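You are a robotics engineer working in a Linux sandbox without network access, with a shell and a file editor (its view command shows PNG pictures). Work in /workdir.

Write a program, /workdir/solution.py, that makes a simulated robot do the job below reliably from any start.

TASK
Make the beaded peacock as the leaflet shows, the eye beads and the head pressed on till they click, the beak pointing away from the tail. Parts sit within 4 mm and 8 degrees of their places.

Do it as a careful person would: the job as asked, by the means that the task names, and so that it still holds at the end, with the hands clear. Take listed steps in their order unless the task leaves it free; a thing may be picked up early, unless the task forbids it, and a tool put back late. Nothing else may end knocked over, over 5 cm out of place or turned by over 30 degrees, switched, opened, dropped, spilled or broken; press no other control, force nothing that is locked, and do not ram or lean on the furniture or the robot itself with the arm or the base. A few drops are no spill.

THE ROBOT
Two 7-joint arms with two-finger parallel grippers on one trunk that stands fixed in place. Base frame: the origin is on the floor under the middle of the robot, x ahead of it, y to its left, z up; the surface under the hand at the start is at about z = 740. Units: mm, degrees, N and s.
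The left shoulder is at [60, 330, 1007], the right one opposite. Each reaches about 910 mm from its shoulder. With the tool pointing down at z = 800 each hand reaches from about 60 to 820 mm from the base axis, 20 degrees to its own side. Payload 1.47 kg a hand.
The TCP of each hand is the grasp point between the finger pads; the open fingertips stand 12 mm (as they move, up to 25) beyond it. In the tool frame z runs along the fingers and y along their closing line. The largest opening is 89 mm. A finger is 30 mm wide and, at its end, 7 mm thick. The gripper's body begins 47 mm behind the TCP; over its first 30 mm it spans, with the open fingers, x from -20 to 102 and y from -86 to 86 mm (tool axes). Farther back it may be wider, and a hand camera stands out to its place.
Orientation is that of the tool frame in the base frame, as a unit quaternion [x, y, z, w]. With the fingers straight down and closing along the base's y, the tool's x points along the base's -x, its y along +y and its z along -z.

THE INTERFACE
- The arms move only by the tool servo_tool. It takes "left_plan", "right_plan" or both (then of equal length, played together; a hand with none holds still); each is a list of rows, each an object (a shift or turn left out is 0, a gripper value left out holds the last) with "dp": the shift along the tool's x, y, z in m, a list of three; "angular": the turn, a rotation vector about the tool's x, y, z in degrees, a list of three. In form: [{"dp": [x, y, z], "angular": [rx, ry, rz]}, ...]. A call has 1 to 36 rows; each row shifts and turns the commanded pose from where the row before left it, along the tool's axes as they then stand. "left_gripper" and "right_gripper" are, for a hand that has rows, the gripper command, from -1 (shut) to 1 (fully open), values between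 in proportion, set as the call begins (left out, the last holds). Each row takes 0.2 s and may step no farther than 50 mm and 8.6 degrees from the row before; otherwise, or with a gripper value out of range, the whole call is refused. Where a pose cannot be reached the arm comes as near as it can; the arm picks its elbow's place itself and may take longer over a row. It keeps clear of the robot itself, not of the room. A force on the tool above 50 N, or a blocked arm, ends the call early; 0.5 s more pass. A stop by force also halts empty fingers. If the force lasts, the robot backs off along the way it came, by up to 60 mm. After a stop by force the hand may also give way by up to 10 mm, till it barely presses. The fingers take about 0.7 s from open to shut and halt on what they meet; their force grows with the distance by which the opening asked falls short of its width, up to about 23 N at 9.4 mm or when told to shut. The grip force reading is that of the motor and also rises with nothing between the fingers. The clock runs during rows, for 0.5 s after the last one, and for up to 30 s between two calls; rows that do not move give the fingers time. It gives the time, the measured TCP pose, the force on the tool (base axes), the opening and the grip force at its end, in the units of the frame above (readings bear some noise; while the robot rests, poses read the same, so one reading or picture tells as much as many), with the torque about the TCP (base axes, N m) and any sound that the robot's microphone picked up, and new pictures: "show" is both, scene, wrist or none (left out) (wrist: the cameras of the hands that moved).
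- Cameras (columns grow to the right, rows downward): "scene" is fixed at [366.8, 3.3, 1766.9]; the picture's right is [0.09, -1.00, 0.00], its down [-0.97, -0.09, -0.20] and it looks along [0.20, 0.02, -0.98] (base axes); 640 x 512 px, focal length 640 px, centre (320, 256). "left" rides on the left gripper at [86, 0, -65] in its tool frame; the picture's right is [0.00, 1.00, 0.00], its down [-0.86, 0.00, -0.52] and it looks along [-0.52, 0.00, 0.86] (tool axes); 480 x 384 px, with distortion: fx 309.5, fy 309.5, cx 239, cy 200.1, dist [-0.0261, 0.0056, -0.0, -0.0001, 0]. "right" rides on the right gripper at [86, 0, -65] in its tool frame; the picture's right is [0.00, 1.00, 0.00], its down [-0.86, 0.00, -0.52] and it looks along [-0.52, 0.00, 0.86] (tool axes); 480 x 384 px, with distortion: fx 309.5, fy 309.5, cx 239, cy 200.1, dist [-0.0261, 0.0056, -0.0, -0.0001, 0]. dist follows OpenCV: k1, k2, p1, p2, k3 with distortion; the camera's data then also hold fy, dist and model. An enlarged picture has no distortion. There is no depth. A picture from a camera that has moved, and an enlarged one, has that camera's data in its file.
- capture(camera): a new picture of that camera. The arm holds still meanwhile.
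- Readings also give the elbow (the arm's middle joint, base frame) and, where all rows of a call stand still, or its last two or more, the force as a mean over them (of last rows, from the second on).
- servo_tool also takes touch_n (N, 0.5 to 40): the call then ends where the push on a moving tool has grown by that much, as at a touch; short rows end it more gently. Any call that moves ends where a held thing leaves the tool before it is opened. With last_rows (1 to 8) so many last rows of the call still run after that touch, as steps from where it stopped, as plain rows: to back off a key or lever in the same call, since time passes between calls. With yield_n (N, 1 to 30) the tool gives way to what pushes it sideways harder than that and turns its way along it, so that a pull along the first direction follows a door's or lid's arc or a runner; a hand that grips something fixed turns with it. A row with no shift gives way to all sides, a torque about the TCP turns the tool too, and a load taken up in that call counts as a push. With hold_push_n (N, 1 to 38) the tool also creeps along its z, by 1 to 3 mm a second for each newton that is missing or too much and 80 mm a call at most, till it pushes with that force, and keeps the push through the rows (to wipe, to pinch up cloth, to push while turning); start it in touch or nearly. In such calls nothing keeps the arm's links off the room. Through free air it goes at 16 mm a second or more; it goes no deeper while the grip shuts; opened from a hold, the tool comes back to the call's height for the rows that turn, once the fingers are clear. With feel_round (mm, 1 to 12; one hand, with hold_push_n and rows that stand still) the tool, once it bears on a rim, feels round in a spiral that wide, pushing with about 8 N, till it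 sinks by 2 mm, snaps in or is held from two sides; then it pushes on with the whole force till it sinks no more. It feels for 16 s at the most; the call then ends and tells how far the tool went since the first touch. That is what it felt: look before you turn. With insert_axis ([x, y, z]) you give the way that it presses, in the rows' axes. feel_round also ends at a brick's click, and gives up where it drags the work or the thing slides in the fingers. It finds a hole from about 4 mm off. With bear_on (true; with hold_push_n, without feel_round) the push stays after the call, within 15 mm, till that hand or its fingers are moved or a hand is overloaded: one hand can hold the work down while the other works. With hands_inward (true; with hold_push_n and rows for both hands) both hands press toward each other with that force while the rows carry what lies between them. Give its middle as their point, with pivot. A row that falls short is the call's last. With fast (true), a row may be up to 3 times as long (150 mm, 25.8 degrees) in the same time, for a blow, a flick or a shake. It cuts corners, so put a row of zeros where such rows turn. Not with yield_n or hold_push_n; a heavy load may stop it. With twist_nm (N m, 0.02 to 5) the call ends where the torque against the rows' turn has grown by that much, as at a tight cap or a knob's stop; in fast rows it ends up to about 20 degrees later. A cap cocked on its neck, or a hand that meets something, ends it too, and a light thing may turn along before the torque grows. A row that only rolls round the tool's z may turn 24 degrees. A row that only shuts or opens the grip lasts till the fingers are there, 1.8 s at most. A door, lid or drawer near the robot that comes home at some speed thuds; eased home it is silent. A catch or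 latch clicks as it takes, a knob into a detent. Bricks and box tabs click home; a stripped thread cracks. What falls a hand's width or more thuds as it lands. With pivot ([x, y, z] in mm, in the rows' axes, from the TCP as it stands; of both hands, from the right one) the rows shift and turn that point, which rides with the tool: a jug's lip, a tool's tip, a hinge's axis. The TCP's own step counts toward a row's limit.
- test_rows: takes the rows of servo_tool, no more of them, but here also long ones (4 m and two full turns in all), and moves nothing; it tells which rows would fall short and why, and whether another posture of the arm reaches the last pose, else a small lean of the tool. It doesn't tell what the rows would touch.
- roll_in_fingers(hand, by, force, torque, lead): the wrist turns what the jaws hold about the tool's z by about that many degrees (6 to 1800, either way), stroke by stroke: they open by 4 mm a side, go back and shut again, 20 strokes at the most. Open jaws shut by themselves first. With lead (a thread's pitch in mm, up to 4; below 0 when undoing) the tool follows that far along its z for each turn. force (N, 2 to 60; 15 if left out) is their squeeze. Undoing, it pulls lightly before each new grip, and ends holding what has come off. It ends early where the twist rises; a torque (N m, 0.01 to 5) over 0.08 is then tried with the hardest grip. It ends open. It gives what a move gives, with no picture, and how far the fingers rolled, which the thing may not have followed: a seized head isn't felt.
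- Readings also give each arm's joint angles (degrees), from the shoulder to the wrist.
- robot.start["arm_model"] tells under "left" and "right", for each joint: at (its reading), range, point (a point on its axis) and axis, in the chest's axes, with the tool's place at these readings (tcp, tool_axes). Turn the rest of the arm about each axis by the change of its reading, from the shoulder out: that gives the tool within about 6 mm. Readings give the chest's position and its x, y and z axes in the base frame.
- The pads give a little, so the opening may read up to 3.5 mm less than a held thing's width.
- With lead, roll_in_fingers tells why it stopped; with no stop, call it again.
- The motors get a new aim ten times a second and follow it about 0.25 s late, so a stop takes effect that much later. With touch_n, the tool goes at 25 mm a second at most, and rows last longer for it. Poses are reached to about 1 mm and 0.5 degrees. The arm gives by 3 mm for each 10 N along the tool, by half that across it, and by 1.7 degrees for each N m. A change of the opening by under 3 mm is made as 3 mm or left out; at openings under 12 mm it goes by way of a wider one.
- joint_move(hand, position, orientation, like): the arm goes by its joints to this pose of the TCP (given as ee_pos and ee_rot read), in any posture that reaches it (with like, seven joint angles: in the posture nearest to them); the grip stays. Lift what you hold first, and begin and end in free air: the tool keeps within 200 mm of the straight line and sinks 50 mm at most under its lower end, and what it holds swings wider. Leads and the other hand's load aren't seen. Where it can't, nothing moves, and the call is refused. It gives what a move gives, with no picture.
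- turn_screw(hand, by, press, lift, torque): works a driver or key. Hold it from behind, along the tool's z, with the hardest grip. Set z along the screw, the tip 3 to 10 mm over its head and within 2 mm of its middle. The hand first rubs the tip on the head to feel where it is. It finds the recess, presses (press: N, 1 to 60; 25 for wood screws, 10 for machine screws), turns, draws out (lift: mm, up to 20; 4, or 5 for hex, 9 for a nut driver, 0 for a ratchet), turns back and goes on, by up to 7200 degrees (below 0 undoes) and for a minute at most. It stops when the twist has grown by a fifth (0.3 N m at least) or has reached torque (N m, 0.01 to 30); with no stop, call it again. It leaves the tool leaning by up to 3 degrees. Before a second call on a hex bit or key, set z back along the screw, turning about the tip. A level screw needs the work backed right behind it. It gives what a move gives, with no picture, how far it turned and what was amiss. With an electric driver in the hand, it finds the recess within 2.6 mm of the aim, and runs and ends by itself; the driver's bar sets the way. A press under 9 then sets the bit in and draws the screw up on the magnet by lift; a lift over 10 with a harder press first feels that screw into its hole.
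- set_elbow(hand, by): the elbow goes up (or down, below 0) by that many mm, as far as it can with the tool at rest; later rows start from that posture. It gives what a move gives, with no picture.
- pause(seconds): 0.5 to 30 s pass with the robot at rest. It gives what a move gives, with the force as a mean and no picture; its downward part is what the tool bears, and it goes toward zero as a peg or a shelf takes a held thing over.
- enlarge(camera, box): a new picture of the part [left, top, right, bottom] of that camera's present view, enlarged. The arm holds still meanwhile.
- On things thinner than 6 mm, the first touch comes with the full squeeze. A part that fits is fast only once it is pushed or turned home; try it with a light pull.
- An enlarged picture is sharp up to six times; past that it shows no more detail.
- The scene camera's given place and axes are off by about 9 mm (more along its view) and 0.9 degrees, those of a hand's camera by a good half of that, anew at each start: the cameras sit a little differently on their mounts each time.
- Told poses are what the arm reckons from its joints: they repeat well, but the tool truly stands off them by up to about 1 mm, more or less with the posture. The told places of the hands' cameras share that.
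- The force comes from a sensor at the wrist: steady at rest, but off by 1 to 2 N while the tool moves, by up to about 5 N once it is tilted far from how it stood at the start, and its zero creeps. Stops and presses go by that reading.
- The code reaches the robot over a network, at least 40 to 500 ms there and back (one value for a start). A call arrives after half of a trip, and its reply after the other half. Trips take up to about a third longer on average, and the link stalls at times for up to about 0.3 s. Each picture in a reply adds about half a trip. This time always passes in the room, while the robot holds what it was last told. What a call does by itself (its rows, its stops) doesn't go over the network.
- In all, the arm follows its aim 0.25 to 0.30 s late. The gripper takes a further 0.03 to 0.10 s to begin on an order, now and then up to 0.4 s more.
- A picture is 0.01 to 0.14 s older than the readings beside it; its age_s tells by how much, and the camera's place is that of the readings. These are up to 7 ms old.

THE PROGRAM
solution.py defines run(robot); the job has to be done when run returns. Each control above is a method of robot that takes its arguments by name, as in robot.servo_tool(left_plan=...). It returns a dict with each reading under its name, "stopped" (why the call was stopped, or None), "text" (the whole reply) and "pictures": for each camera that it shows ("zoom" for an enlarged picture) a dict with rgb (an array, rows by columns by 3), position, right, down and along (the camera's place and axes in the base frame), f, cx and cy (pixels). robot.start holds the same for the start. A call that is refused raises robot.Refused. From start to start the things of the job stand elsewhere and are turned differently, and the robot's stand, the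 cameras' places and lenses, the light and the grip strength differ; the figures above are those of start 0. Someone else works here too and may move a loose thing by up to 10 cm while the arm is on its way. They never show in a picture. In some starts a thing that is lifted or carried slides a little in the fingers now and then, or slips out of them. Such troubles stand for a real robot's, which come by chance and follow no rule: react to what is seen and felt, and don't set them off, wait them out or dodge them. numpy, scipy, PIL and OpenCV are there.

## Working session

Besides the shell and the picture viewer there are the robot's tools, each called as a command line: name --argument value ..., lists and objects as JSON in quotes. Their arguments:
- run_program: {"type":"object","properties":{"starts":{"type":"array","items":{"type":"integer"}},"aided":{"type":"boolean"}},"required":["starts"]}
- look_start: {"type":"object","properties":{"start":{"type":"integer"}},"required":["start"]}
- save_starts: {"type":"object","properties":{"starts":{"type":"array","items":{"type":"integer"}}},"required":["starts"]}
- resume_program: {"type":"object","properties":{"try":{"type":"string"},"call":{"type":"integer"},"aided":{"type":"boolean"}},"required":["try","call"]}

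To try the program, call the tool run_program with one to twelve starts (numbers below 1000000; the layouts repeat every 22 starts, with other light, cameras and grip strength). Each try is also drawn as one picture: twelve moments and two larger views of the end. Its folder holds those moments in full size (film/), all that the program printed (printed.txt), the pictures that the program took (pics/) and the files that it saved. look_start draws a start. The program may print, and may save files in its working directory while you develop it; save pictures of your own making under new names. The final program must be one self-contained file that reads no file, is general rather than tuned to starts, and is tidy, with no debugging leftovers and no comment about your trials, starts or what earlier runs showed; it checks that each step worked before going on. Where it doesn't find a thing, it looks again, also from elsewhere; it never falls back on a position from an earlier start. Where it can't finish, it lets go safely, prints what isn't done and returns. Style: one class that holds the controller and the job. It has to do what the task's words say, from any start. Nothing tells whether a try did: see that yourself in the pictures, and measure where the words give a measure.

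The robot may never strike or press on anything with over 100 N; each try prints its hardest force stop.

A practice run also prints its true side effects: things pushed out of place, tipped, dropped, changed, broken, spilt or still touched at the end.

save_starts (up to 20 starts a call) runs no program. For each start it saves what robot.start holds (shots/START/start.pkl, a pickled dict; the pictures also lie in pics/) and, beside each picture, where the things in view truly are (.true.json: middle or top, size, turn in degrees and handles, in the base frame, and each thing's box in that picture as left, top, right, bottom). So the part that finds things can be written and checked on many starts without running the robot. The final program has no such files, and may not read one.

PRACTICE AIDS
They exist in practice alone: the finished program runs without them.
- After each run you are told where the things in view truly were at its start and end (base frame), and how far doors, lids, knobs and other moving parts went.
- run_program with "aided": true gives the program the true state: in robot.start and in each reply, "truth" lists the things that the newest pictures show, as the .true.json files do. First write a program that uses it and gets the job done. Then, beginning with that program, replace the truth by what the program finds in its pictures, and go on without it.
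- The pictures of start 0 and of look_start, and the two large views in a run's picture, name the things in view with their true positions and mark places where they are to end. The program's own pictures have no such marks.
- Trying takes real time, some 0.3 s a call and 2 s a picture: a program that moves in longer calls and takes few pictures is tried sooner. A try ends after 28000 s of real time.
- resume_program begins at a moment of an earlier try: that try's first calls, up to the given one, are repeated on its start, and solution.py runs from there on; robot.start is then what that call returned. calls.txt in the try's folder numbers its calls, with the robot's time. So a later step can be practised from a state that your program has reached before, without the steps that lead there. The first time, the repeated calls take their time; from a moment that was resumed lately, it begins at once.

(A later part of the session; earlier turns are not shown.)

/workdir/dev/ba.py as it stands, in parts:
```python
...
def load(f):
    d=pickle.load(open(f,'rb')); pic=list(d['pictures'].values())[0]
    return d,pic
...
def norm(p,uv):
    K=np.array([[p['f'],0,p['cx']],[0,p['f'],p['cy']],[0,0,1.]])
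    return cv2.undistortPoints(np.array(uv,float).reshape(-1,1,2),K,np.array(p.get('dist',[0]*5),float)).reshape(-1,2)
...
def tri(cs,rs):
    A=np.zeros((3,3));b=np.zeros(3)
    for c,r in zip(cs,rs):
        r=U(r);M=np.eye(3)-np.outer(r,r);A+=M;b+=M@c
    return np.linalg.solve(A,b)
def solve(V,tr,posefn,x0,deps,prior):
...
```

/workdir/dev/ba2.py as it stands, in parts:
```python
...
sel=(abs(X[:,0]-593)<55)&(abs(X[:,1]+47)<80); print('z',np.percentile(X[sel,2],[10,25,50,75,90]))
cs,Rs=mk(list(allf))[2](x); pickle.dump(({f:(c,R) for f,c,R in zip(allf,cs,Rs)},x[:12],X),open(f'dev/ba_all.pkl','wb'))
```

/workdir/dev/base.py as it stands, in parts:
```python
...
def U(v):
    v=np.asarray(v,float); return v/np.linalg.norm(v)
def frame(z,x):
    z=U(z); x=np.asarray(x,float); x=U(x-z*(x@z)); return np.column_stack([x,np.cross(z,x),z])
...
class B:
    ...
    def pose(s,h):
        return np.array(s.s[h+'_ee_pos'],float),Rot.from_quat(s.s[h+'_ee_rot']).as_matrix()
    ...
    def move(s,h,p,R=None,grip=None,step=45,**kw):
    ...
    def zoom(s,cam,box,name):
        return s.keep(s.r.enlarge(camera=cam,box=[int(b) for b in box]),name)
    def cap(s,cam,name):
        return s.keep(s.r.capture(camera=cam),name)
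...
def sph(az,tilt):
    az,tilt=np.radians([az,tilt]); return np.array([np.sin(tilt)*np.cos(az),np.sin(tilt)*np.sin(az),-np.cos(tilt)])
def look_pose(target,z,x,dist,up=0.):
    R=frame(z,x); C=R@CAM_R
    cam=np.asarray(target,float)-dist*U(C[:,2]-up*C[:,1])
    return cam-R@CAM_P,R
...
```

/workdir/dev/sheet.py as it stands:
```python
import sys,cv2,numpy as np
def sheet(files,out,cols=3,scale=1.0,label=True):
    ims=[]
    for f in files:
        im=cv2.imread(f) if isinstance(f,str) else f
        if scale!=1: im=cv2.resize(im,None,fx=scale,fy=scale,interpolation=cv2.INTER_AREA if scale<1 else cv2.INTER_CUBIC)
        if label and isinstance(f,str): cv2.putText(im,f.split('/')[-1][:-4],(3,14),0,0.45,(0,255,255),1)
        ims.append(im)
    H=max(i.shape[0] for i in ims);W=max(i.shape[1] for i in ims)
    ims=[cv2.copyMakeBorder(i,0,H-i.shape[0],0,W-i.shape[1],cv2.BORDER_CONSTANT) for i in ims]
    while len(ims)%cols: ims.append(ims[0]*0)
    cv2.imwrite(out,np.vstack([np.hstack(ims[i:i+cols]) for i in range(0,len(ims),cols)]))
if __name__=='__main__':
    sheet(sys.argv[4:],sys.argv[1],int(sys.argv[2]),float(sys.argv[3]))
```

```bash
cd /workdir; cat > dev/meas.py <<'EOF'
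import sys,glob,pickle; sys.path.insert(0,'dev')
from ba import *
POSES,MOUNT,PTS=pickle.load(open('dev/ba_all.pkl','rb'))
class V:
    def __init__(s,f):
        s.name=f; d,p=load(f); s.p=p; s.c,s.R=POSES[f]; s.f,s.cx,s.cy=p['f'],p['cx'],p['cy']; s.rgb=p['rgb']
        s.img=cv2.GaussianBlur(s.rgb.astype(np.float32),(0,0),0.7)
    def proj(s,P):
        q=(np.asarray(P,float)-s.c)@s.R; return q[...,:2]/q[...,2:]*s.f+[s.cx,s.cy]
    def ray(s,uv): return s.R@np.r_[(np.array(uv,float)-[s.cx,s.cy])/s.f,1]
    def rect(s,o,ex,ey,xr,yr,k=8):
        X,Y=np.meshgrid(np.arange(xr[0],xr[1],1/k),np.arange(yr[1],yr[0],-1/k))
        uv=s.proj(np.array(o)+X[...,None]*np.array(ex)+Y[...,None]*np.array(ey)).astype(np.float32)
        return cv2.remap(s.rgb,uv[...,0],uv[...,1],cv2.INTER_CUBIC)[...,::-1].copy()
def ring(c,a,r,n=48):
    a=U(a);e=U(np.cross(a,[0.3,0.5,0.81]));f=np.cross(a,e);t=np.arange(n)*2*np.pi/n
    return np.asarray(c,float)+r*(np.cos(t)[:,None]*e+np.sin(t)[:,None]*f)
def samples(v,P,pieces,curves,step=5):
    uv=v.proj(P);out=[];hulls=[]
    for idx in pieces:
        h=cv2.convexHull(uv[idx].astype(np.float32),returnPoints=False)[:,0];hulls.append(idx[h])
    for k,h in enumerate(hulls+[c for c in curves]):
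        i,j=h,np.roll(h,-1);L=np.linalg.norm(uv[j]-uv[i],axis=1);cum=np.r_[0,np.cumsum(L)]
        s=np.arange(step/2,cum[-1],step);e=np.searchsorted(cum,s,side='right')-1;t=(s-cum[e])/L[e]
        d=(uv[j]-uv[i])[e]/L[e,None];n=np.c_[d[:,1],-d[:,0]];p=uv[i[e]]*(1-t[:,None])+uv[j[e]]*t[:,None]
        ok=np.ones(len(s),bool)
        if k<len(hulls):
            for m,g in enumerate(hulls):
                if m!=k and (np.linalg.norm(P[g].mean(0)-v.c)<np.linalg.norm(P[h].mean(0)-v.c) or ALLIN):
                    poly=uv[g].astype(np.float32); ok&=np.array([cv2.pointPolygonTest(poly,(float(a),float(b)),True)<-1.5 for a,b in p])
        ok&=(p>6).all(1)&(p<np.array(v.rgb.shape[1::-1])-6).all(1)
        out.append((i[e][ok],j[e][ok],t[ok],n[ok],p[ok]))
    return [np.concatenate(a) for a in zip(*out)]
ALLIN=True
def edges(v,p,n,r):
    s=np.arange(-r-1,r+1.01,0.5);q=(p[:,None]+s[None,:,None]*n[:,None]).astype(np.float32)
    c=cv2.remap(v.img,q[...,0],q[...,1],cv2.INTER_CUBIC,borderMode=cv2.BORDER_REPLICATE)
    g=np.linalg.norm(c[:,2:]-c[:,:-2],axis=2);s=s[1:-1]
    k=np.argmax((g*np.exp(-0.5*(s/r)**2))[:,1:-1],1)+1;i=np.arange(len(p));a,b,c_=g[i,k-1],g[i,k],g[i,k+1]
    return s[k]+0.5*np.clip(0.5*(a-c_)/np.minimum(a-2*b+c_,-1e-6),-1,1),(b>5)&(b>=a)&(b>=c_)
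def fit(views,model,x,radii=(12,8,6,4,3,2,2),free=None,shift=True,sd=None):
    x=np.array(x,float);n=len(x);free=list(range(n)) if free is None else free;sh=np.zeros((len(views),2));x0=x.copy()
    for r in radii:
        S=[]
        for k,v in enumerate(views):
            P,pieces,curves=model(x,v);i,j,t,nn,p=samples(v,P,pieces,curves);o,ok=edges(v,p+sh[k],nn,r)
            S.append((i[ok],j[ok],t[ok,None],nn[ok],(p+sh[k]+o[:,None]*nn)[ok]))
        def res(x):
            return np.concatenate([((lambda uv:(uv[i]*(1-t)+uv[j]*t-q)*nn)(v.proj(model(x,v)[0]))).sum(1) for v,(i,j,t,nn,q) in zip(views,S)])
        Js=np.zeros((sum(len(s[0]) for s in S),2*len(views)));a=0
        for k,s in enumerate(S): Js[a:a+len(s[0]),2*k:2*k+2]=s[3];a+=len(s[0])
        r0=res(x);J=np.column_stack([(res(x+1e-3*np.eye(n)[k])-r0)/1e-3 for k in free]+[Js]);d=np.zeros(J.shape[1]);r0=r0+Js@sh.ravel()
        pr=np.r_[np.full(len(free),0.3) if sd is None else 1/np.array(sd)[free]**2,np.full(2*len(views),0.5 if shift else 1e6)]
        for it in range(8):
            e=r0+J@d;w=1/(1+(e/max(0.4,r/5))**2)**2 if it else np.ones(len(e))
            d=-np.linalg.solve(J.T@(w[:,None]*J)+np.diag(pr),J.T@(w*r0)+pr*np.r_[(x-x0)[free]*0.05,sh.ravel()])
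        x[free]+=d[:len(free)];sh+=d[len(free):].reshape(-1,2)
    print('med',np.median(abs(e)).round(2),'n',len(e),'shift',abs(sh).max().round(1))
    return x,sh
def draw(views,model,x,sh,out,cols=4,k=1):
    from sheet import sheet
    ims=[]
    for v,s in zip(views,sh):
        im=cv2.resize(v.rgb[...,::-1],None,fx=k,fy=k,interpolation=cv2.INTER_CUBIC);p=samples(v,*model(x,v))[4]+s
        for a in p: cv2.circle(im,tuple(np.round(((a+.5)*k-.5)*16).astype(int)),8,(0,0,255),-1,cv2.LINE_AA,4)
        ims.append(im)
    sheet(ims,out,cols)
def stack(pieces,curves):
    P=np.vstack(pieces+curves);o=np.cumsum([0]+[len(a) for a in pieces+curves]);I=[np.arange(a,b) for a,b in zip(o[:-1],o[1:])]
    return P,I[:len(pieces)],I[len(pieces):]
EOF
cat > dev/m1.py <<'EOF'
import sys; sys.path.insert(0,'dev')
from meas import *
from sheet import sheet
v=[V(f'runs/004_start4/p{n}.pkl') for n in ('00c','01c','02c','03c','04c')]
def T(*obs): 
    P=tri([v[k].c for k,_ in obs],[v[k].ray(uv) for k,uv in obs]); print(P-[593,-47,0],[ (v[k].proj(P)-uv).round(1) for k,uv in obs])
print('post tip');T((0,(172,323)),(1,(178,227)),(2,(240,274)),(3,(122,196)))
print('post base');T((0,(188,286)),(1,(192,336)),(2,(241,334)),(3,(148,274)))
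print('holes')
T((0,(188,67)),(1,(199,73)),(2,(131,101)),(3,(293,66)))
T((0,(233,89)),(1,(242,76)),(2,(182,87)),(3,(311,97)))
T((0,(288,121)),(1,(293,94)),(2,(243,81)),(3,(335,146)))
T((0,(343,155)),(1,(347,125)),(2,(305,88)),(3,(357,207)))
T((0,(388,183)),(1,(390,168)),(2,(356,104)),(3,(373,266)))
print('corner');T((1,(397,287)),(2,(383,194)),(3,(345,358)))
sheet([v[1].rect([606.5,-47,765],[0,-1,0],[0,0,1],(-60,60),(-10,70),6),v[1].rect([561,-47,765],[.5,-.866,0],[0,0,1],(-60,60),(-10,70),6)],'v/a.png',2)
EOF
python3 dev/m1.py
```

```text
post tip
[-24.65   0.   829.51] [array([ 0.1, -1.4]), array([ 0.6, -0.6]), array([0.4, 0. ]), array([-1.8,  0.6])]
post base
[-24.81  -0.1  766.69] [array([0.2, 0.4]), array([0.2, 1.6]), array([ 0.1, -0.9]), array([-0. , -1.5])]
holes
[ 25.33  27.   807.02] [array([-1.7, -2. ]), array([0. , 0.4]), array([ 2.1, -1.6]), array([-2. ,  0.9])]
[ 25.32  14.38 814.29] [array([-0.4,  0.2]), array([-0.8, -0. ]), array([ 0.4, -0.4]), array([0.5, 0.5])]
[ 25.26  -0.11 817.16] [array([ 0.3, -0.3]), array([-0.1, -0.7]), array([0.1, 0.9]), array([0. , 0.1])]
[ 25.04 -14.89 814.87] [array([0.6, 0.1]), array([-0.9,  0.2]), array([ 0.2, -0.3]), array([0., 0.])]
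[ 25.04 -27.82 806.56] [array([-1.3,  0.5]), array([-0.3, -1. ]), array([-0.7, -0.7]), array([0.5, 2.4])]
corner
[ 17.66 -40.48 763.55] [array([-0.8,  0.5]), array([-1. , -2.9]), array([-1.5,  2.3])]
```

```bash
cd /workdir; cat > dev/m2.py <<'EOF'
import sys; sys.path.insert(0,'dev')
from meas import *
import meas
names='x y yaw L W top R zc hy th ang rc py rp ptop rfoot zfoot rcup zcup rtip tipl dz rb'.split()
x0=[593,-47,-90,170,116,765.5,42,776,25,16,21,3.7,-25,2,830,12,767,7,775,1.2,1.5,0,2.3]
def model(x,v):
    X,Y,yaw,L,W,top,R,zc,hy,th,ang,rc,py,rp,ptop,rfoot,zfoot,rcup,zcup,rtip,tipl,dz,rb=x
    Rz=Rot.from_euler('z',yaw,degrees=True).as_matrix();o=np.array([X,Y,0]);cam=(v.c-o)@Rz
    box=np.array([[a*L/2,b*W/2,z] for a in(-1,1) for b in(-1,1) for z in(741,top-0.4)])
    t=np.radians(np.linspace(0,180,40));arc=np.c_[R*np.cos(t),zc+R*np.sin(t)];arc=np.vstack([[R,top],arc,[-R,top]])
    hub=np.array([[a,hy+b*th/2,z] for a,z in arc for b in(-1,1)])
    post=np.vstack([ring([0,py,ptop],[0,0,1],rtip,24),ring([0,py,ptop-tipl],[0,0,1],rp,24),ring([0,py,zcup],[0,0,1],rp,24)])
    foot=np.vstack([ring([0,py,top],[0,0,1],rfoot),ring([0,py,zfoot],[0,0,1],rfoot)])
    cur=[ring([0,py,zcup],[0,0,1],rcup)]
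    for k in range(-2,3):
        a=np.radians(ang*k);u=np.array([np.sin(a),0,np.cos(a)]);c=np.array([0,hy,zc])+u*(R-0.1)
        if U(cam-c)@u>0.55: cur.append(ring(c,u,rc,24))
    if MODE==0: P,p,c=stack([box],[])
    else: P,p,c=stack([hub,post,foot],cur)
    return P@Rz.T+o,p,c
vs=[V(f) for f in sorted(glob.glob('runs/004_start4/p??[bc].pkl'))]
MODE=0;x,sh=fit([v for v in vs if 'b.' in v.name],model,x0,free=[0,1,2,3,4,5],radii=(5,3,2,2));print(dict(zip(names,x.round(2).tolist())))
MODE=1;x,sh=fit(vs,model,x,free=list(range(6,21)),radii=(6,5,4,3,3,2,2));print(dict(zip(names,x.round(2).tolist())))
sel=[i for i,v in enumerate(vs) if 'c.' in v.name][1:]
draw([vs[i] for i in sel],model,x,sh[sel],'v/a.png',2,2)
EOF
time python3 dev/m2.py
```

```text
med 0.12 n 3413 shift 1.3
{'x': 592.37, 'y': -46.97, 'yaw': -90.21, 'L': 169.83, 'W': 115.77, 'top': 764.2, 'R': 42.0, 'zc': 776.0, 'hy': 25.0, 'th': 16.0, 'ang': 21.0, 'rc': 3.7, 'py': -25.0, 'rp': 2.0, 'ptop': 830.0, 'rfoot': 12.0, 'zfoot': 767.0, 'rcup': 7.0, 'zcup': 775.0, 'rtip': 1.2, 'tipl': 1.5, 'dz': 0.0, 'rb': 2.3}
med 0.14 n 4550 shift 1.5
{'x': 592.37, 'y': -46.97, 'yaw': -90.21, 'L': 169.83, 'W': 115.77, 'top': 764.2, 'R': 40.01, 'zc': 776.67, 'hy': 26.11, 'th': 17.95, 'ang': 22.12, 'rc': 3.5, 'py': -24.06, 'rp': 1.93, 'ptop': 828.94, 'rfoot': 11.89, 'zfoot': 764.33, 'rcup': 7.1, 'zcup': 774.5, 'rtip': 0.71, 'tipl': 2.2, 'dz': 0.0, 'rb': 2.3}
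real	0m3.345s
user	0m4.616s
sys	0m0.092s
```

View /workdir/v/a.png

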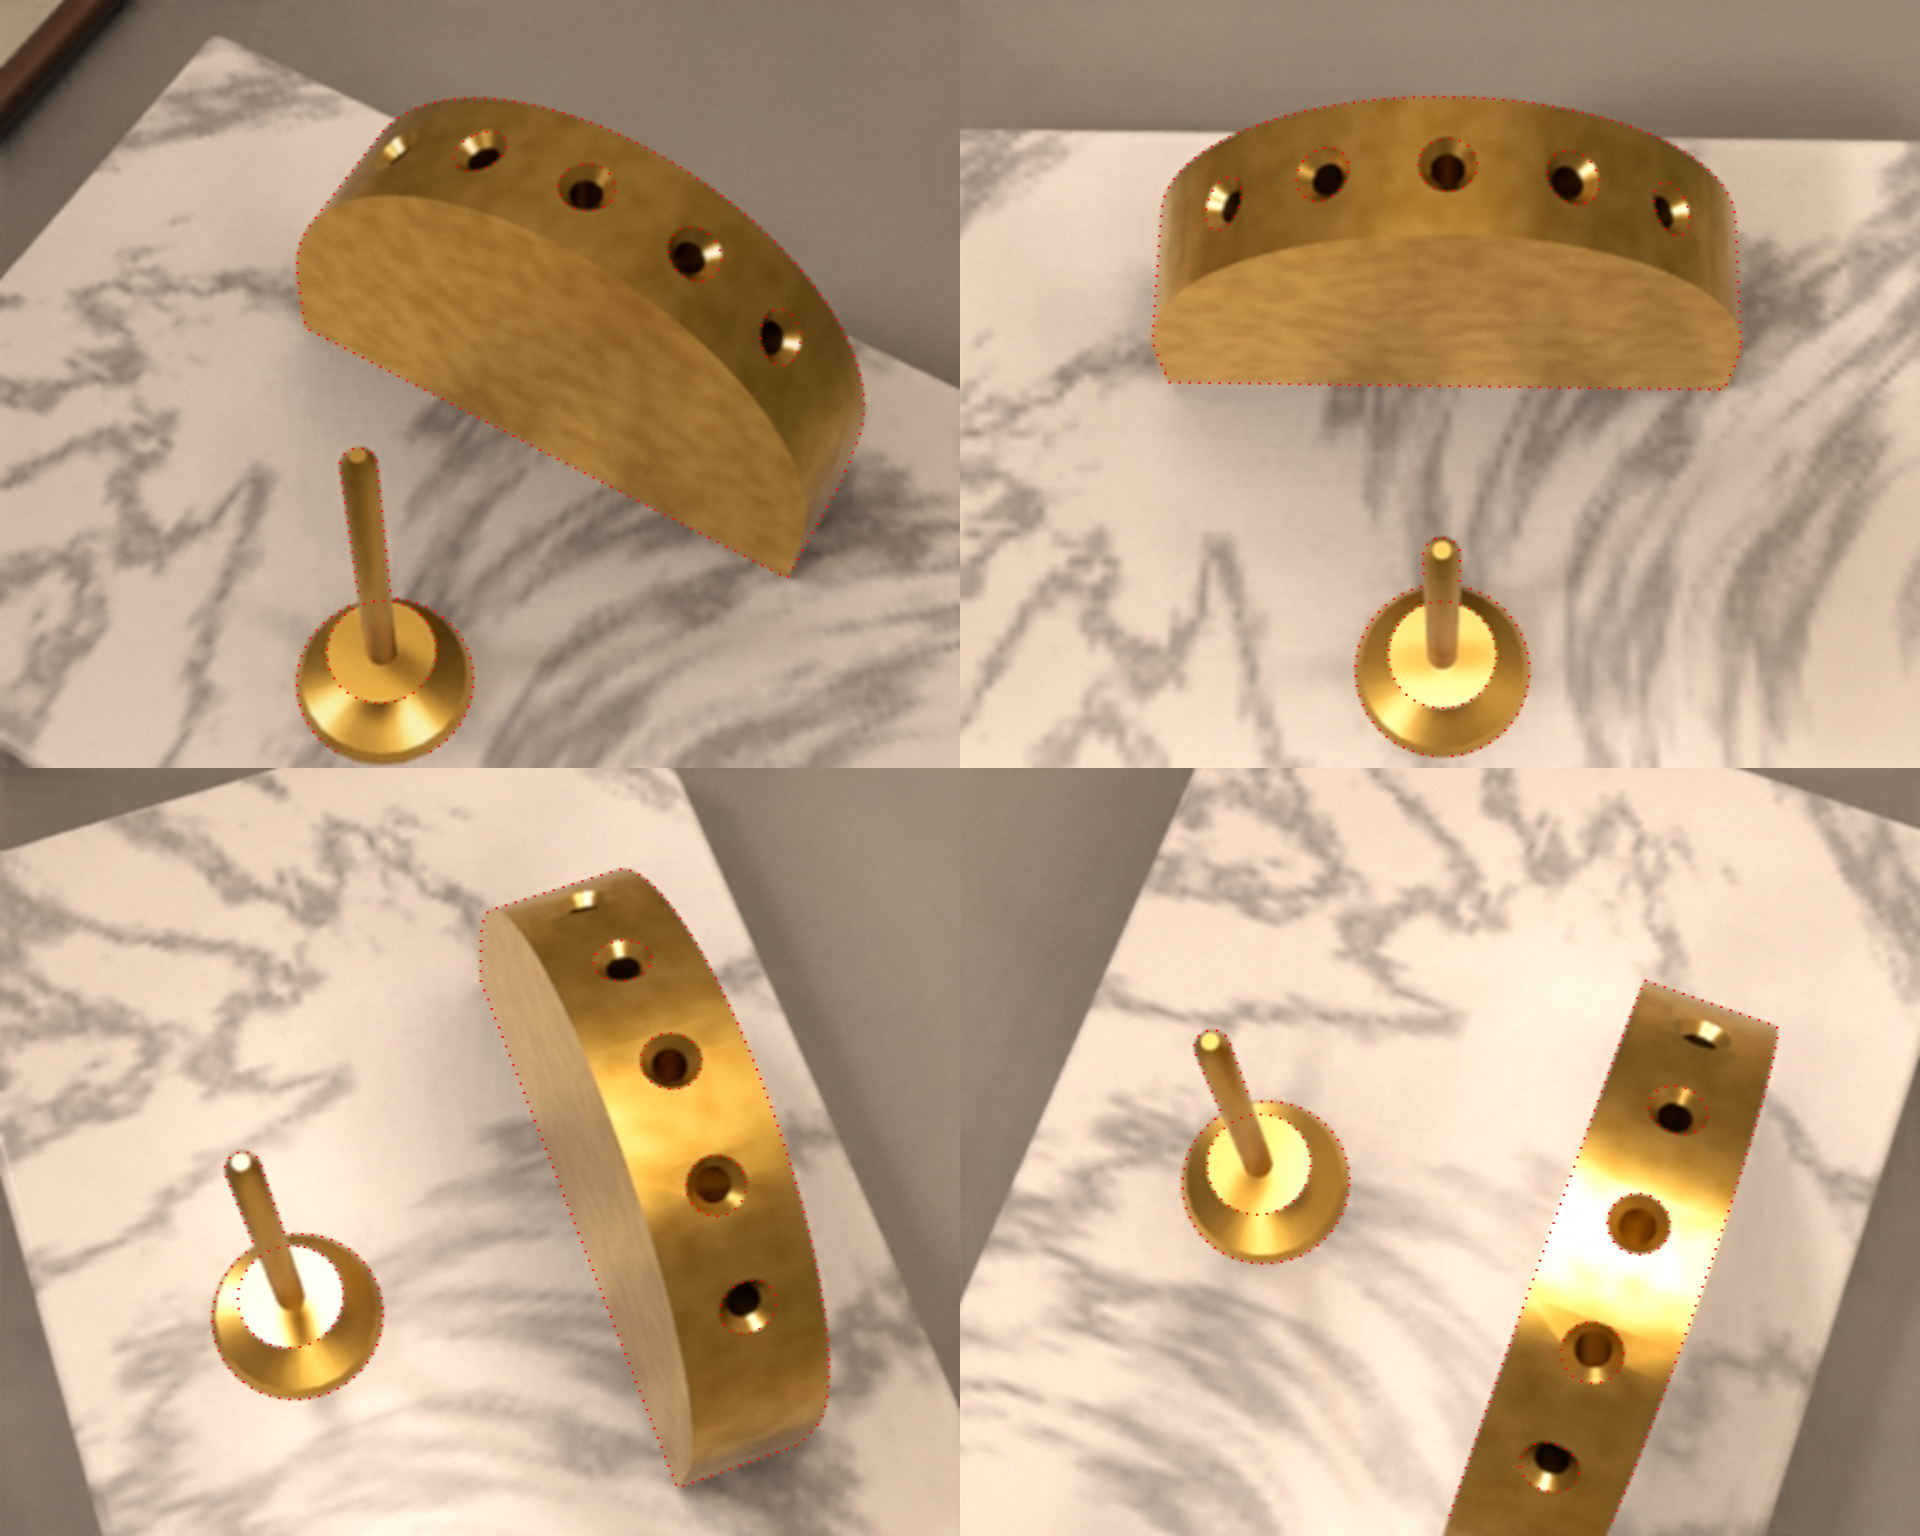

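```bash
cd /workdir; cat > dev/m3.py <<'EOF'
import sys; sys.path.insert(0,'dev')
from meas import *
from sheet import sheet
def rev(prof,n=32): return np.vstack([ring([0,0,h],[0,0,1],r,n) for h,r in prof])
def put(P,x):
    R=Rot.from_euler('ZYZ',[x[3],x[4],x[5]],degrees=True).as_matrix();return P@R.T+x[:3],R
ims=[]
def flat(v,x,xr,yr,k):
    _,R=put(np.zeros((1,3)),x);a=R[:,2];e=U(np.cross(a,v.c-x[:3]));return v.rect(x[:3],e,a,xr,yr,k)
# silk
hs=np.array([17,12,7,2]);
def silk(x,v):
    L=x[6];r=x[7:11];h=np.r_[L,hs[1:]]
    prof=list(zip(-h,r))+list(zip(h,r));P,p,c=stack([rev(prof)],[ring([0,0,L],[0,0,1],r[0]),ring([0,0,L],[0,0,1],x[11]),ring([0,0,L-x[13]],[0,0,1],x[12])])
    return put(P,x)[0],p,c
vs=[V(f'runs/006_start4/{n}.pkl') for n in('q0z2','q2z2','s0z0','s1z0')]
x,sh=fit(vs,silk,[533,140,757,0,0,0,17,6,7.8,8.8,9.2,3.8,2.5,1.2],free=[0,1,2]+list(range(6,14)));print('silk',x);draw(vs,silk,x,sh,'v/t1.png')
vs=[V(f'runs/006_start4/{n}.pkl') for n in('q0z1','q1z1','q3z1')]
x,sh=fit(vs,silk,[590,264,766,0,0,0,*x[6:]],free=[0,1,2]+list(range(6,14)));print('silk',x)
# quill
def quill(x,v):
    top,rw,rt,tl,c0,c1,rc,bv=x[6:]
    P,p,c=stack([rev([(top,rt),(top-tl,rw),(c1+3,rw)],16),rev([(c0,rc-bv),(c0+bv,rc),(c1-bv,rc),(c1,rc-bv)])],[])
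    R=Rot.from_rotvec(np.radians([x[3],x[4],0])).as_matrix();return P@R.T+x[:3],p,c
vs=[V(f'runs/006_start4/q{n}z0.pkl') for n in range(4)]
x,sh=fit(vs,quill,[682,181,799,2,0,0,50,2,1,2,-29,-5,5.7,1],free=[0,1,3,4]+list(range(6,14)));print('quill',x);draw(vs,quill,x,sh,'v/t2.png')
# eye
he=np.array([-14,-9,-4,0,4,9,14,17.5])
def eye(x,v):
    prof=[(x[6],x[7])]+list(zip(he,x[8:16]))+[(x[16],x[17])];P,p,c=stack([rev(prof)],[])
    Q,R=put(P,x)
    if -R[:,2]@U(v.c-x[:3])>0.25: P,p,c=stack([rev(prof)],[ring([0,0,x[6]],[0,0,1],x[7]),ring([0,0,x[6]],[0,0,1],x[18])])
    return put(P,x)[0],p,c
vs=[V(f'runs/005_start4/e{n}z0.pkl') for n in range(9)]
x0=[581,-299,762,149,92,0,-20.5,7,11,12.6,13.4,13.5,13,11.6,8.6,6,20.5,2,2.6]
x,sh=fit(vs,eye,x0,free=[0,1,2,3,4],radii=(20,12,8,5));x,sh=fit(vs,eye,x,free=[0,1,2,3,4]+list(range(7,19)));print('eye',x);draw(vs[1:],eye,x,sh[1:],'v/t3.png')
pickle.dump((x,sh),open('dev/eyefit.pkl','wb'))
a,b,c=[cv2.imread(f'v/t{i}.png') for i in(1,2,3)];cv2.imwrite('v/a.png',np.vstack([a,b,c]))
EOF
time python3 dev/m3.py
```

```text
med 0.13 n 827 shift 3.0
silk [532.25 139.88 756.82   0.     0.     0.    16.6    5.81   7.79   8.88   8.98   3.57   2.53   0.99]
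med 0.16 n 428 shift 1.9
silk [589.78 263.53 766.79   0.     0.     0.    15.8    5.8    7.47   8.66   9.49   3.56   2.53   0.99]
med 0.15 n 236 shift 0.8
quill [681.23 180.45 799.    -0.75  -1.56   0.    52.18   1.99  -0.01   5.68 -23.94   0.56   6.16   0.49]
med 0.92 n 1103 shift 4.2
med 0.27 n 975 shift 4.3
eye [ 580.8  -298.91  761.47  140.21   92.61    0.    -20.5     7.     12.03   13.62   13.91   13.86   12.97   11.41    8.25    6.03   19.99    2.04    3.22]
real	0m2.354s
user	0m3.177s
sys	0m0.052s
```

View /workdir/v/a.png

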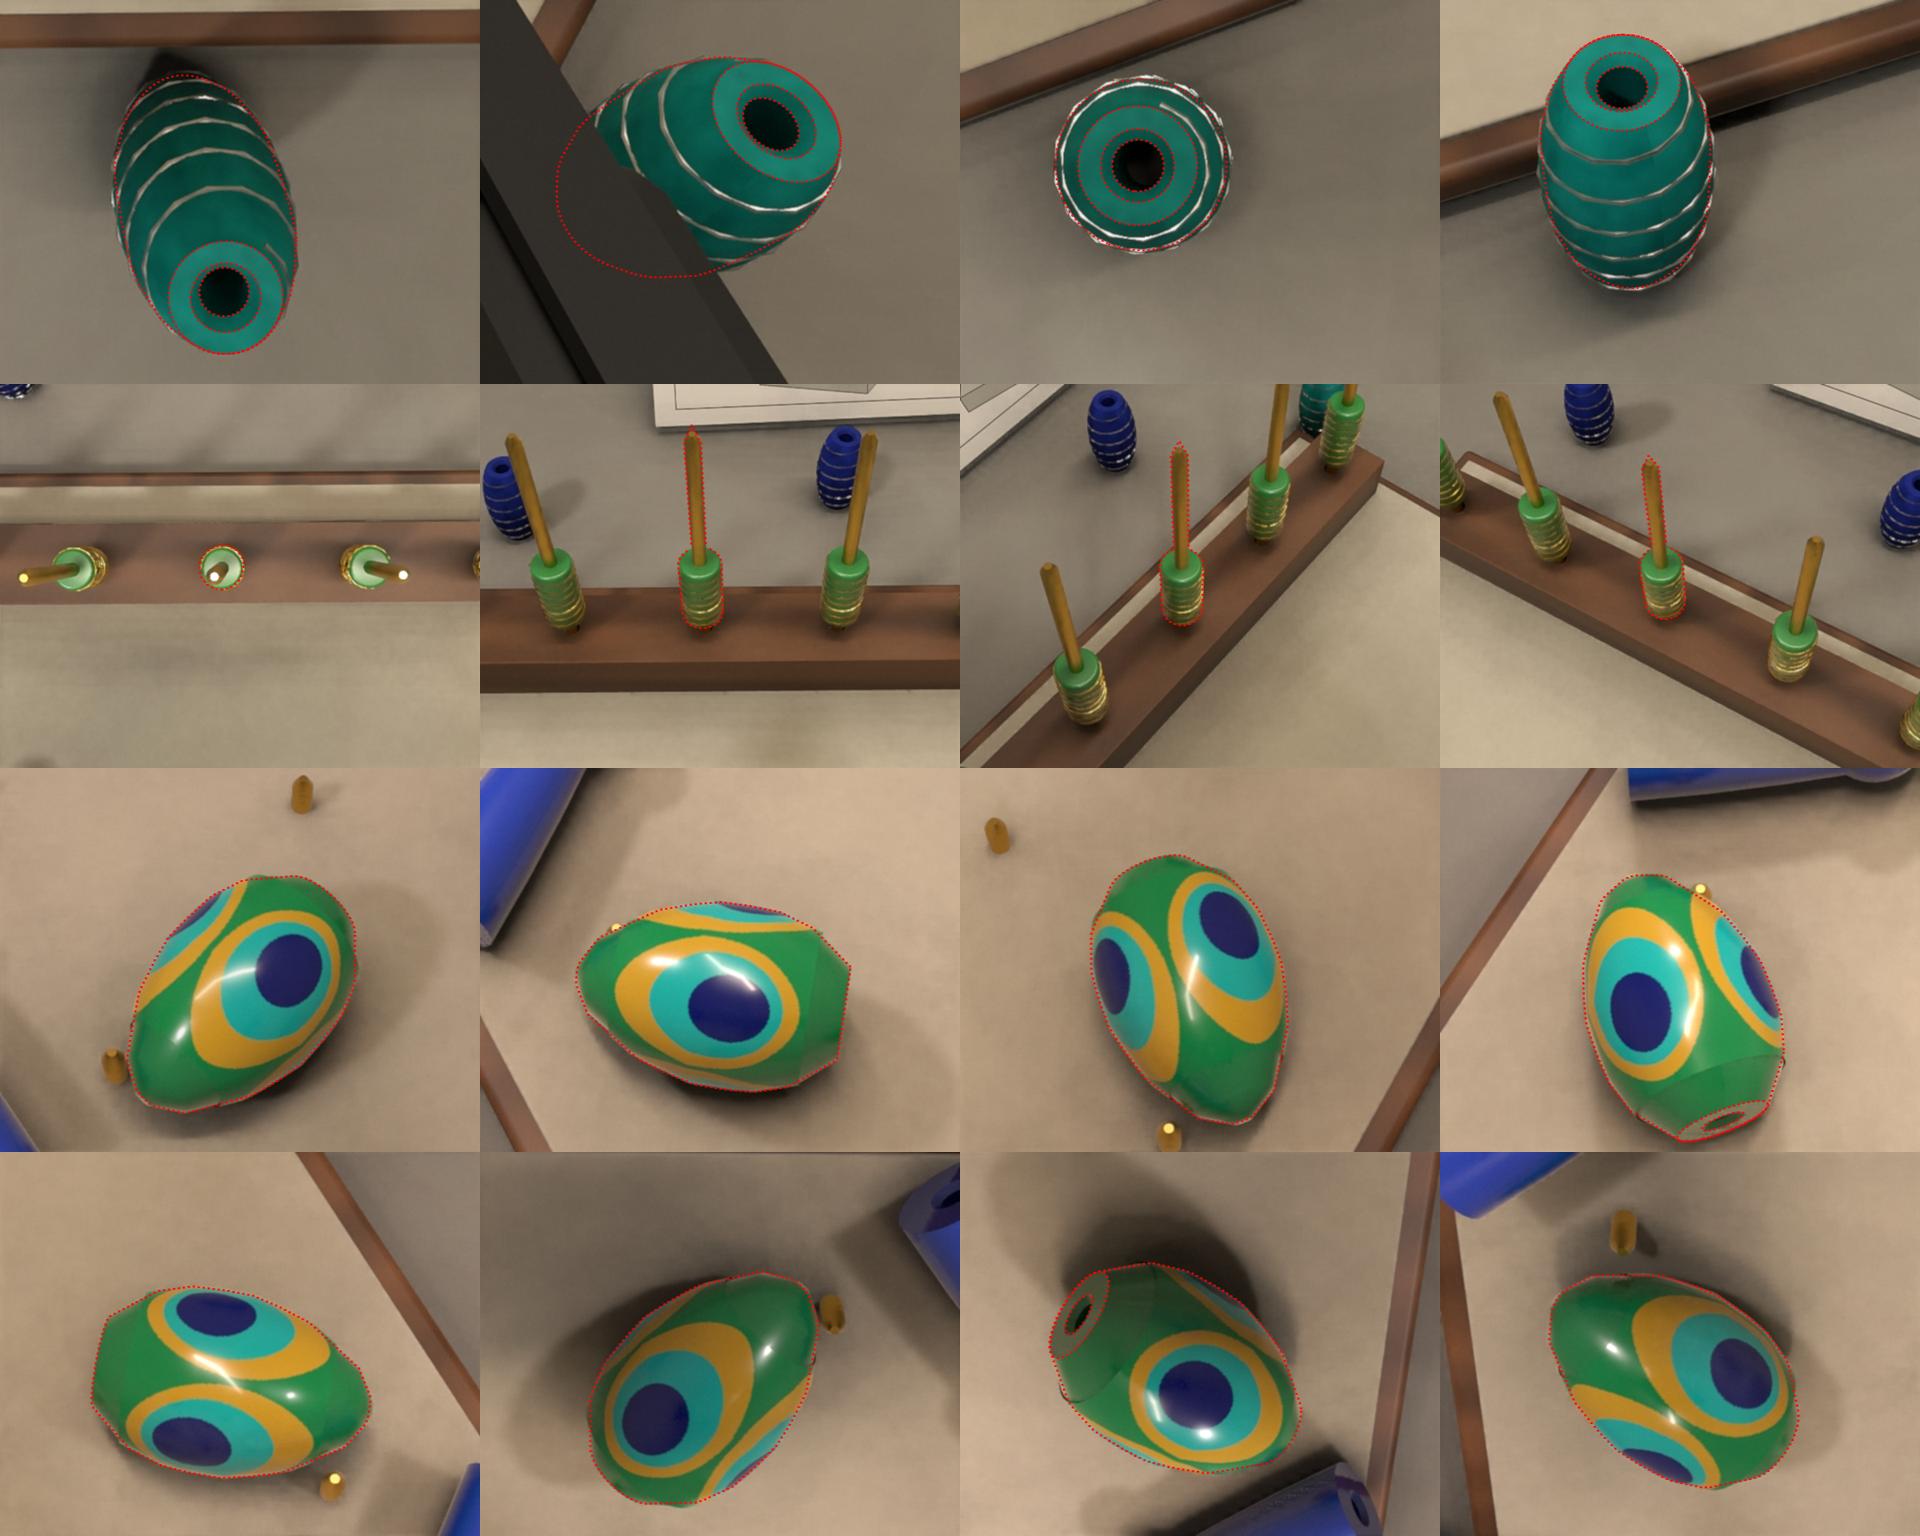

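```bash
cd /workdir; cat >> dev/base.py <<'EOF'
def _rep(s,h,tag=''):
    r=s.s;p,R=s.pose(h)
    extra={k:v for k,v in r.items() if not k.startswith(('left','right','chest')) and k not in('text','truth','pictures','t','stopped','arm_model')}
    print(tag,h,p,'F',r[h+'_wrist_force'],'T',r[h+'_ft_torque'],'open',r[h+'_opening'],r[h+'_gripper_force'],r['stopped'],extra or '','t',r['t'])
B.rep=_rep
def _grip(s,h,w,n=4):
    s.s=s.r.servo_tool(**{h+'_plan':[{}]*n,h+'_gripper':float(np.clip(w/44.5-1,-1,1))}); s.rep(h,'grip')
B.grip=_grip
def _push(s,h,d,n,**kw):
    p,R=s.pose(h)
    s.s=s.r.servo_tool(**{h+'_plan':[{'dp':(R.T@np.asarray(d,float)/n/1000).tolist()}]*n},**kw); s.rep(h,'push')
    print('     went',(s.pose(h)[0]-p).round(1),round(float((s.pose(h)[0]-p)@U(d)),1))
B.push=_push
def _truth(s,name,near):
    r=s.r.capture(camera='scene')
    L=[t for t in r['truth'] if name in t['name']]
    if L:
        t=min(L,key=lambda t:np.linalg.norm(np.array(t['centre'])-near)); print('truth',t['name'],t['centre'],t['yaw'],t['tilt']); return t
B.truth=_truth
def tip_z(w): return 24.5-12.5*(w/89.)**2
EOF
cat dev/base.py > solution.py; cat >> solution.py <<'EOF'
def run(robot):
    b=B(robot)
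    Z=np.array([0,0,1.])
    L='left'
    R0=frame(sph(-10,40),Z)
    b.grip(L,20)
    # watcher
    W=np.array([560,60,900.])
    p,R=look_pose(W,sph(85,88),Z,300); print(b.jm('right',p,R))
    q=np.array([681.2,180.5,799.]); a=Rot.from_rotvec(np.radians([-0.75,-1.56,0])).apply(Z)
    g=q+a*24; tcp=g-R0[:,2]*14
    b.jm(L,tcp+[-30,0,110],R0); b.move(L,tcp+[-30,0,30],R0); b.move(L,tcp,R0,step=15); b.move(L,tcp,R0); b.move(L,tcp,R0)
    b.grip(L,0); b.cap(L,'q0'); b.zoom(L,[140,200,340,360],'q0z')
    p,R=b.pose(L); qin=R.T@(q-p); qin[1]=0; ain=R.T@a; ain[1]=0; ain=U(ain); print('in hand',qin,ain)
    b.push(L,[0,0,40],4); b.zoom(L,[140,200,340,360],'q1z')
    b.move(L,p+[0,0,110],R0)
    for k,az in enumerate((0,-45,-90)):
        Rk=frame(sph(az,40),Z); b.move(L,W+[0,0,30],Rk)
        b.zoom_at('right',W+[0,0,20],90,f'side{k}'); b.cap('right',f'side{k}w')
    b.jm('right',[420,-400,1000],frame(sph(30,40),Z))
    C=np.array([592.4+26,-47,777.])
    u=np.array([0,-np.sin(np.radians(44)),np.cos(np.radians(44))])
    # far quill
    def tool(u,ain,zhint):
        e=U(zhint-u*(zhint@u)); B1=np.column_stack([u,e,np.cross(u,e)])
        e0=U(Z-ain*ain[2]); B0=np.column_stack([ain,e0,np.cross(ain,e0)]); return B1@B0.T
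    R1=tool(u,ain,np.array([0.3,-1,-0.5])); print('z',R1[:,2])
    def at(r): return C+u*(r+50)-R1@qin
    b.move(L,at(70)+[0,0,30],R1); b.move(L,at(50),R1); b.move(L,at(50),R1)
    b.cap(L,'i0'); b.zoom_at(L,C+u*45,30,'i0z')
    b.push(L,-u*20,10,touch_n=5)
    b.push(L,-u*20,10,touch_n=5)
    print('tip radius',(b.pose(L)[0]+b.pose(L)[1]@qin-C)@u-50)
    b.zoom_at(L,C+u*45,30,'i1z')
    b.grip(L,20); b.push(L,-R1[:,2]*45,3); b.push(L,Z*50,2)
    b.truth('quill',C); b.cap(L,'i2')
    # silk bead
    s=np.array([532.3,139.9,757.]); R0=frame(sph(-20,45),Z); tcp=s-R0[:,2]*16
    b.move(L,tcp+[0,0,150],R0,grip=-0.2); b.move(L,tcp+[0,0,40],R0); b.move(L,tcp,R0,step=15); b.move(L,tcp,R0)
    b.zoom(L,[140,200,340,360],'s0z'); b.grip(L,0); b.zoom(L,[140,200,340,360],'s1z')
    p,R=b.pose(L); sin=R.T@(s-p); sin[1]=0; ain=R.T@Z
    b.move(L,tcp+[0,0,170],R0); b.zoom(L,[140,200,340,360],'s2z')
    t=b.truth('quill',C); qc=np.array(t['centre']); 
    R1=tool(u,ain,np.array([0.3,-1,-0.5]))
    b.move(L,qc+u*(50+17+30)-R1@sin,R1);b.move(L,qc+u*(50+17+10)-R1@sin,R1)
    b.cap(L,'s3'); b.zoom(L,[140,200,340,360],'s3z'); b.zoom_at('right',qc+u*50,60,'s3r')
EOF
```

```text
(no output)
```

run_program --starts '[4]' --aided true

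```text
start 4: the program ran to its end; ended at 72 s after 50 calls; force stops 0; side effects: plume is still touched; picture: runs/007_start4/film.png
truly, at the start (base frame, mm): peacock plinth middle [593.0, -47.0, 785.0], turned -90.0 degrees; quill middle [682.0, 265.0, 799.0], turned 90.0 degrees; large navy silk bead middle [590.0, 264.0, 766.0], turned 90.0 degrees; quill middle [682.0, 223.0, 799.0], turned 90.0 degrees; large teal silk bead middle [533.0, 140.0, 757.0], turned -40.0 degrees; quill middle [682.0, 181.0, 799.0], turned 90.0 degrees; large navy silk bead middle [750.0, 254.0, 757.0], turned -38.0 degrees; quill middle [682.0, 139.0, 799.0], turned 90.0 degrees; large teal silk bead middle [711.0, 59.0, 757.0], turned -35.0 degrees; quill middle [682.0, 97.0, 799.0], turned 90.0 degrees; large navy silk bead middle [765.0, 127.0, 757.0], turned -65.0 degrees; lapis body bead middle [529.0, -376.0, 761.0], turned -147.0 degrees; eye bead middle [740.0, -261.0, 753.0], turned -128.0 degrees; eye bead middle [702.0, -358.0, 762.0], turned 9.0 degrees; eye bead middle [749.0, -353.0, 753.0], turned -84.0 degrees; eye bead middle [581.0, -299.0, 762.0], turned 59.0 degrees
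truly, at the end (base frame, mm): peacock plinth middle [593.0, -47.0, 785.0], turned -90.0 degrees; quill middle [681.0, 266.0, 799.0], turned 90.0 degrees; large navy silk bead middle [590.0, 264.0, 766.0], turned 90.0 degrees; quill middle [682.0, 224.0, 799.0], turned 90.0 degrees; large teal silk bead middle [620.0, -154.0, 884.0], turned -97.0 degrees; quill middle [619.0, -98.0, 829.0], turned 19.0 degrees; large navy silk bead middle [750.0, 254.0, 757.0], turned -38.0 degrees; quill middle [682.0, 140.0, 799.0], turned 90.0 degrees; large teal silk bead middle [711.0, 59.0, 757.0], turned -35.0 degrees; quill middle [682.0, 98.0, 799.0], turned 90.0 degrees; large navy silk bead middle [765.0, 127.0, 757.0], turned -65.0 degrees; lapis body bead middle [529.0, -376.0, 761.0], turned -147.0 degrees; eye bead middle [740.0, -261.0, 753.0], turned -128.0 degrees; eye bead middle [702.0, -358.0, 762.0], turned 9.0 degrees; eye bead middle [749.0, -353.0, 753.0], turned -84.0 degrees; eye bead middle [581.0, -299.0, 762.0], turned 59.0 degrees
638808 -0.97894167]
move left [ 616.2 -148.2  923.3] err [-4.2 12.1 -1.6] ang [-2.   0.3 -0.7] None [37.7, 70.1, 39.6, 18.7, -47.1, 92.4, -29.8] t 38.4
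move left [ 616.2 -134.3  878.9] err [0.9 0.1 2.1] ang [-0.   0.1  0.2] None [35.6, 70.1, 36.7, 26.2, -45.9, 87.6, -26.7] t 40.1
move left [ 616.2 -134.3  878.9] err [-0.4 -0.1 -0.2] ang [-0.   0.1  0.2] None [34.6, 69.1, 37.0, 29.0, -46.0, 86.5, -25.7] t 41.9
push left [ 616.4 -120.5  863.8] F [0.5, 0.3, 1.0] T [0.13, 0.0, -0.01] open 3.8 25.4 None  t 45.4
     went [  0.6  13.9 -14.9] 20.4
push left [ 616.1 -115.6  859.5] F [0.1, 0.5, 0.8] T [-0.02, 0.01, -0.01] open 3.8 25.0 stopped in row 7 (left hand): the force on the tool changed by as much as was asked; the commanded pose now lies on the row's line, as far along as the tool got {'stopped in row 7 (left hand)': "the force on the tool changed by as much as was asked; the commanded pose now lies on the row's line, as far along as the tool got"} t 47.6
     went [-0.3  4.9 -4.3] 6.5
tip radius 23.112082942004832
grip left [ 615.8 -116.8  859.2] F [0.2, 0.0, 0.0] T [0.0, 0.03, 0.0] open 19.8 0.0 None  t 49.8
push left [ 608.9 -121.9  903.1] F [0.3, -0.2, -0.2] T [0.03, 0.05, 0.01] open 19.8 0.0 None  t 51.1
     went [-6.9 -5.1 43.9] 44.7
push left [ 608.  -122.1  953.5] F [0.3, 0.2, 0.1] T [-0.03, 0.05, 0.01] open 19.8 0.0 None  t 52.7
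     went [-0.9 -0.2 50.4] 50.4
truth quill [619.0, -98.0, 829.0] 19.0 46
move left [521.7 143.8 918.3] err [ 0.7 -0.1 -0.2] ang [-0.3  0.   0.2] None [-57.8, -8.6, 71.1, 151.6, -36.7, -17.9, 36.5] t 56.6
move left [521.7 143.8 808.3] err [-0.1  0.5 -1.1] ang [-0.1  0.   0.1] None [-110.6, -34.0, 125.5, 150.3, -27.8, -43.4, 41.1] t 58.1
move left [521.7 143.8 768.3] err [-0.4 -0.1  0.8] ang [ 0.5  0.  -0.4] None [-113.7, -43.7, 130.3, 147.8, -24.2, -49.7, 42.7] t 59.5
move left [521.7 143.8 768.3] err [-0.3  0.1 -0.5] ang [0.  0.1 0.2] None [-114.0, -43.8, 130.6, 147.8, -23.9, -49.9, 43.2] t 60.4
grip left [521.5 144.3 768.3] F [0.4, 1.2, 2.0] T [0.0, -0.01, -0.01] open 17.9 28.2 None  t 62.6
move left [521.7 143.8 938.3] err [-0.1 -1.   1. ] ang [-0.2 -0.1 -0.1] None [-28.2, -7.9, 39.6, 149.2, -50.5, -13.0, 47.0] t 65.6
truth quill [619.0, -98.0, 829.0] 19.0 46
move left [ 615.8 -165.2  914.7] err [-0.   2.6 -1.1] ang [-0.1  0.2  0.4] None [41.9, 68.0, 10.5, 22.2, -17.7, 82.8, -31.9] t 69.6
move left [ 615.8 -151.3  900.3] err [ 1.7 -2.2  0.1] ang [-0.1 -0.1 -0.1] None [35.7, 59.6, 20.2, 41.2, -26.4, 74.1, -28.0] t 71.3
```

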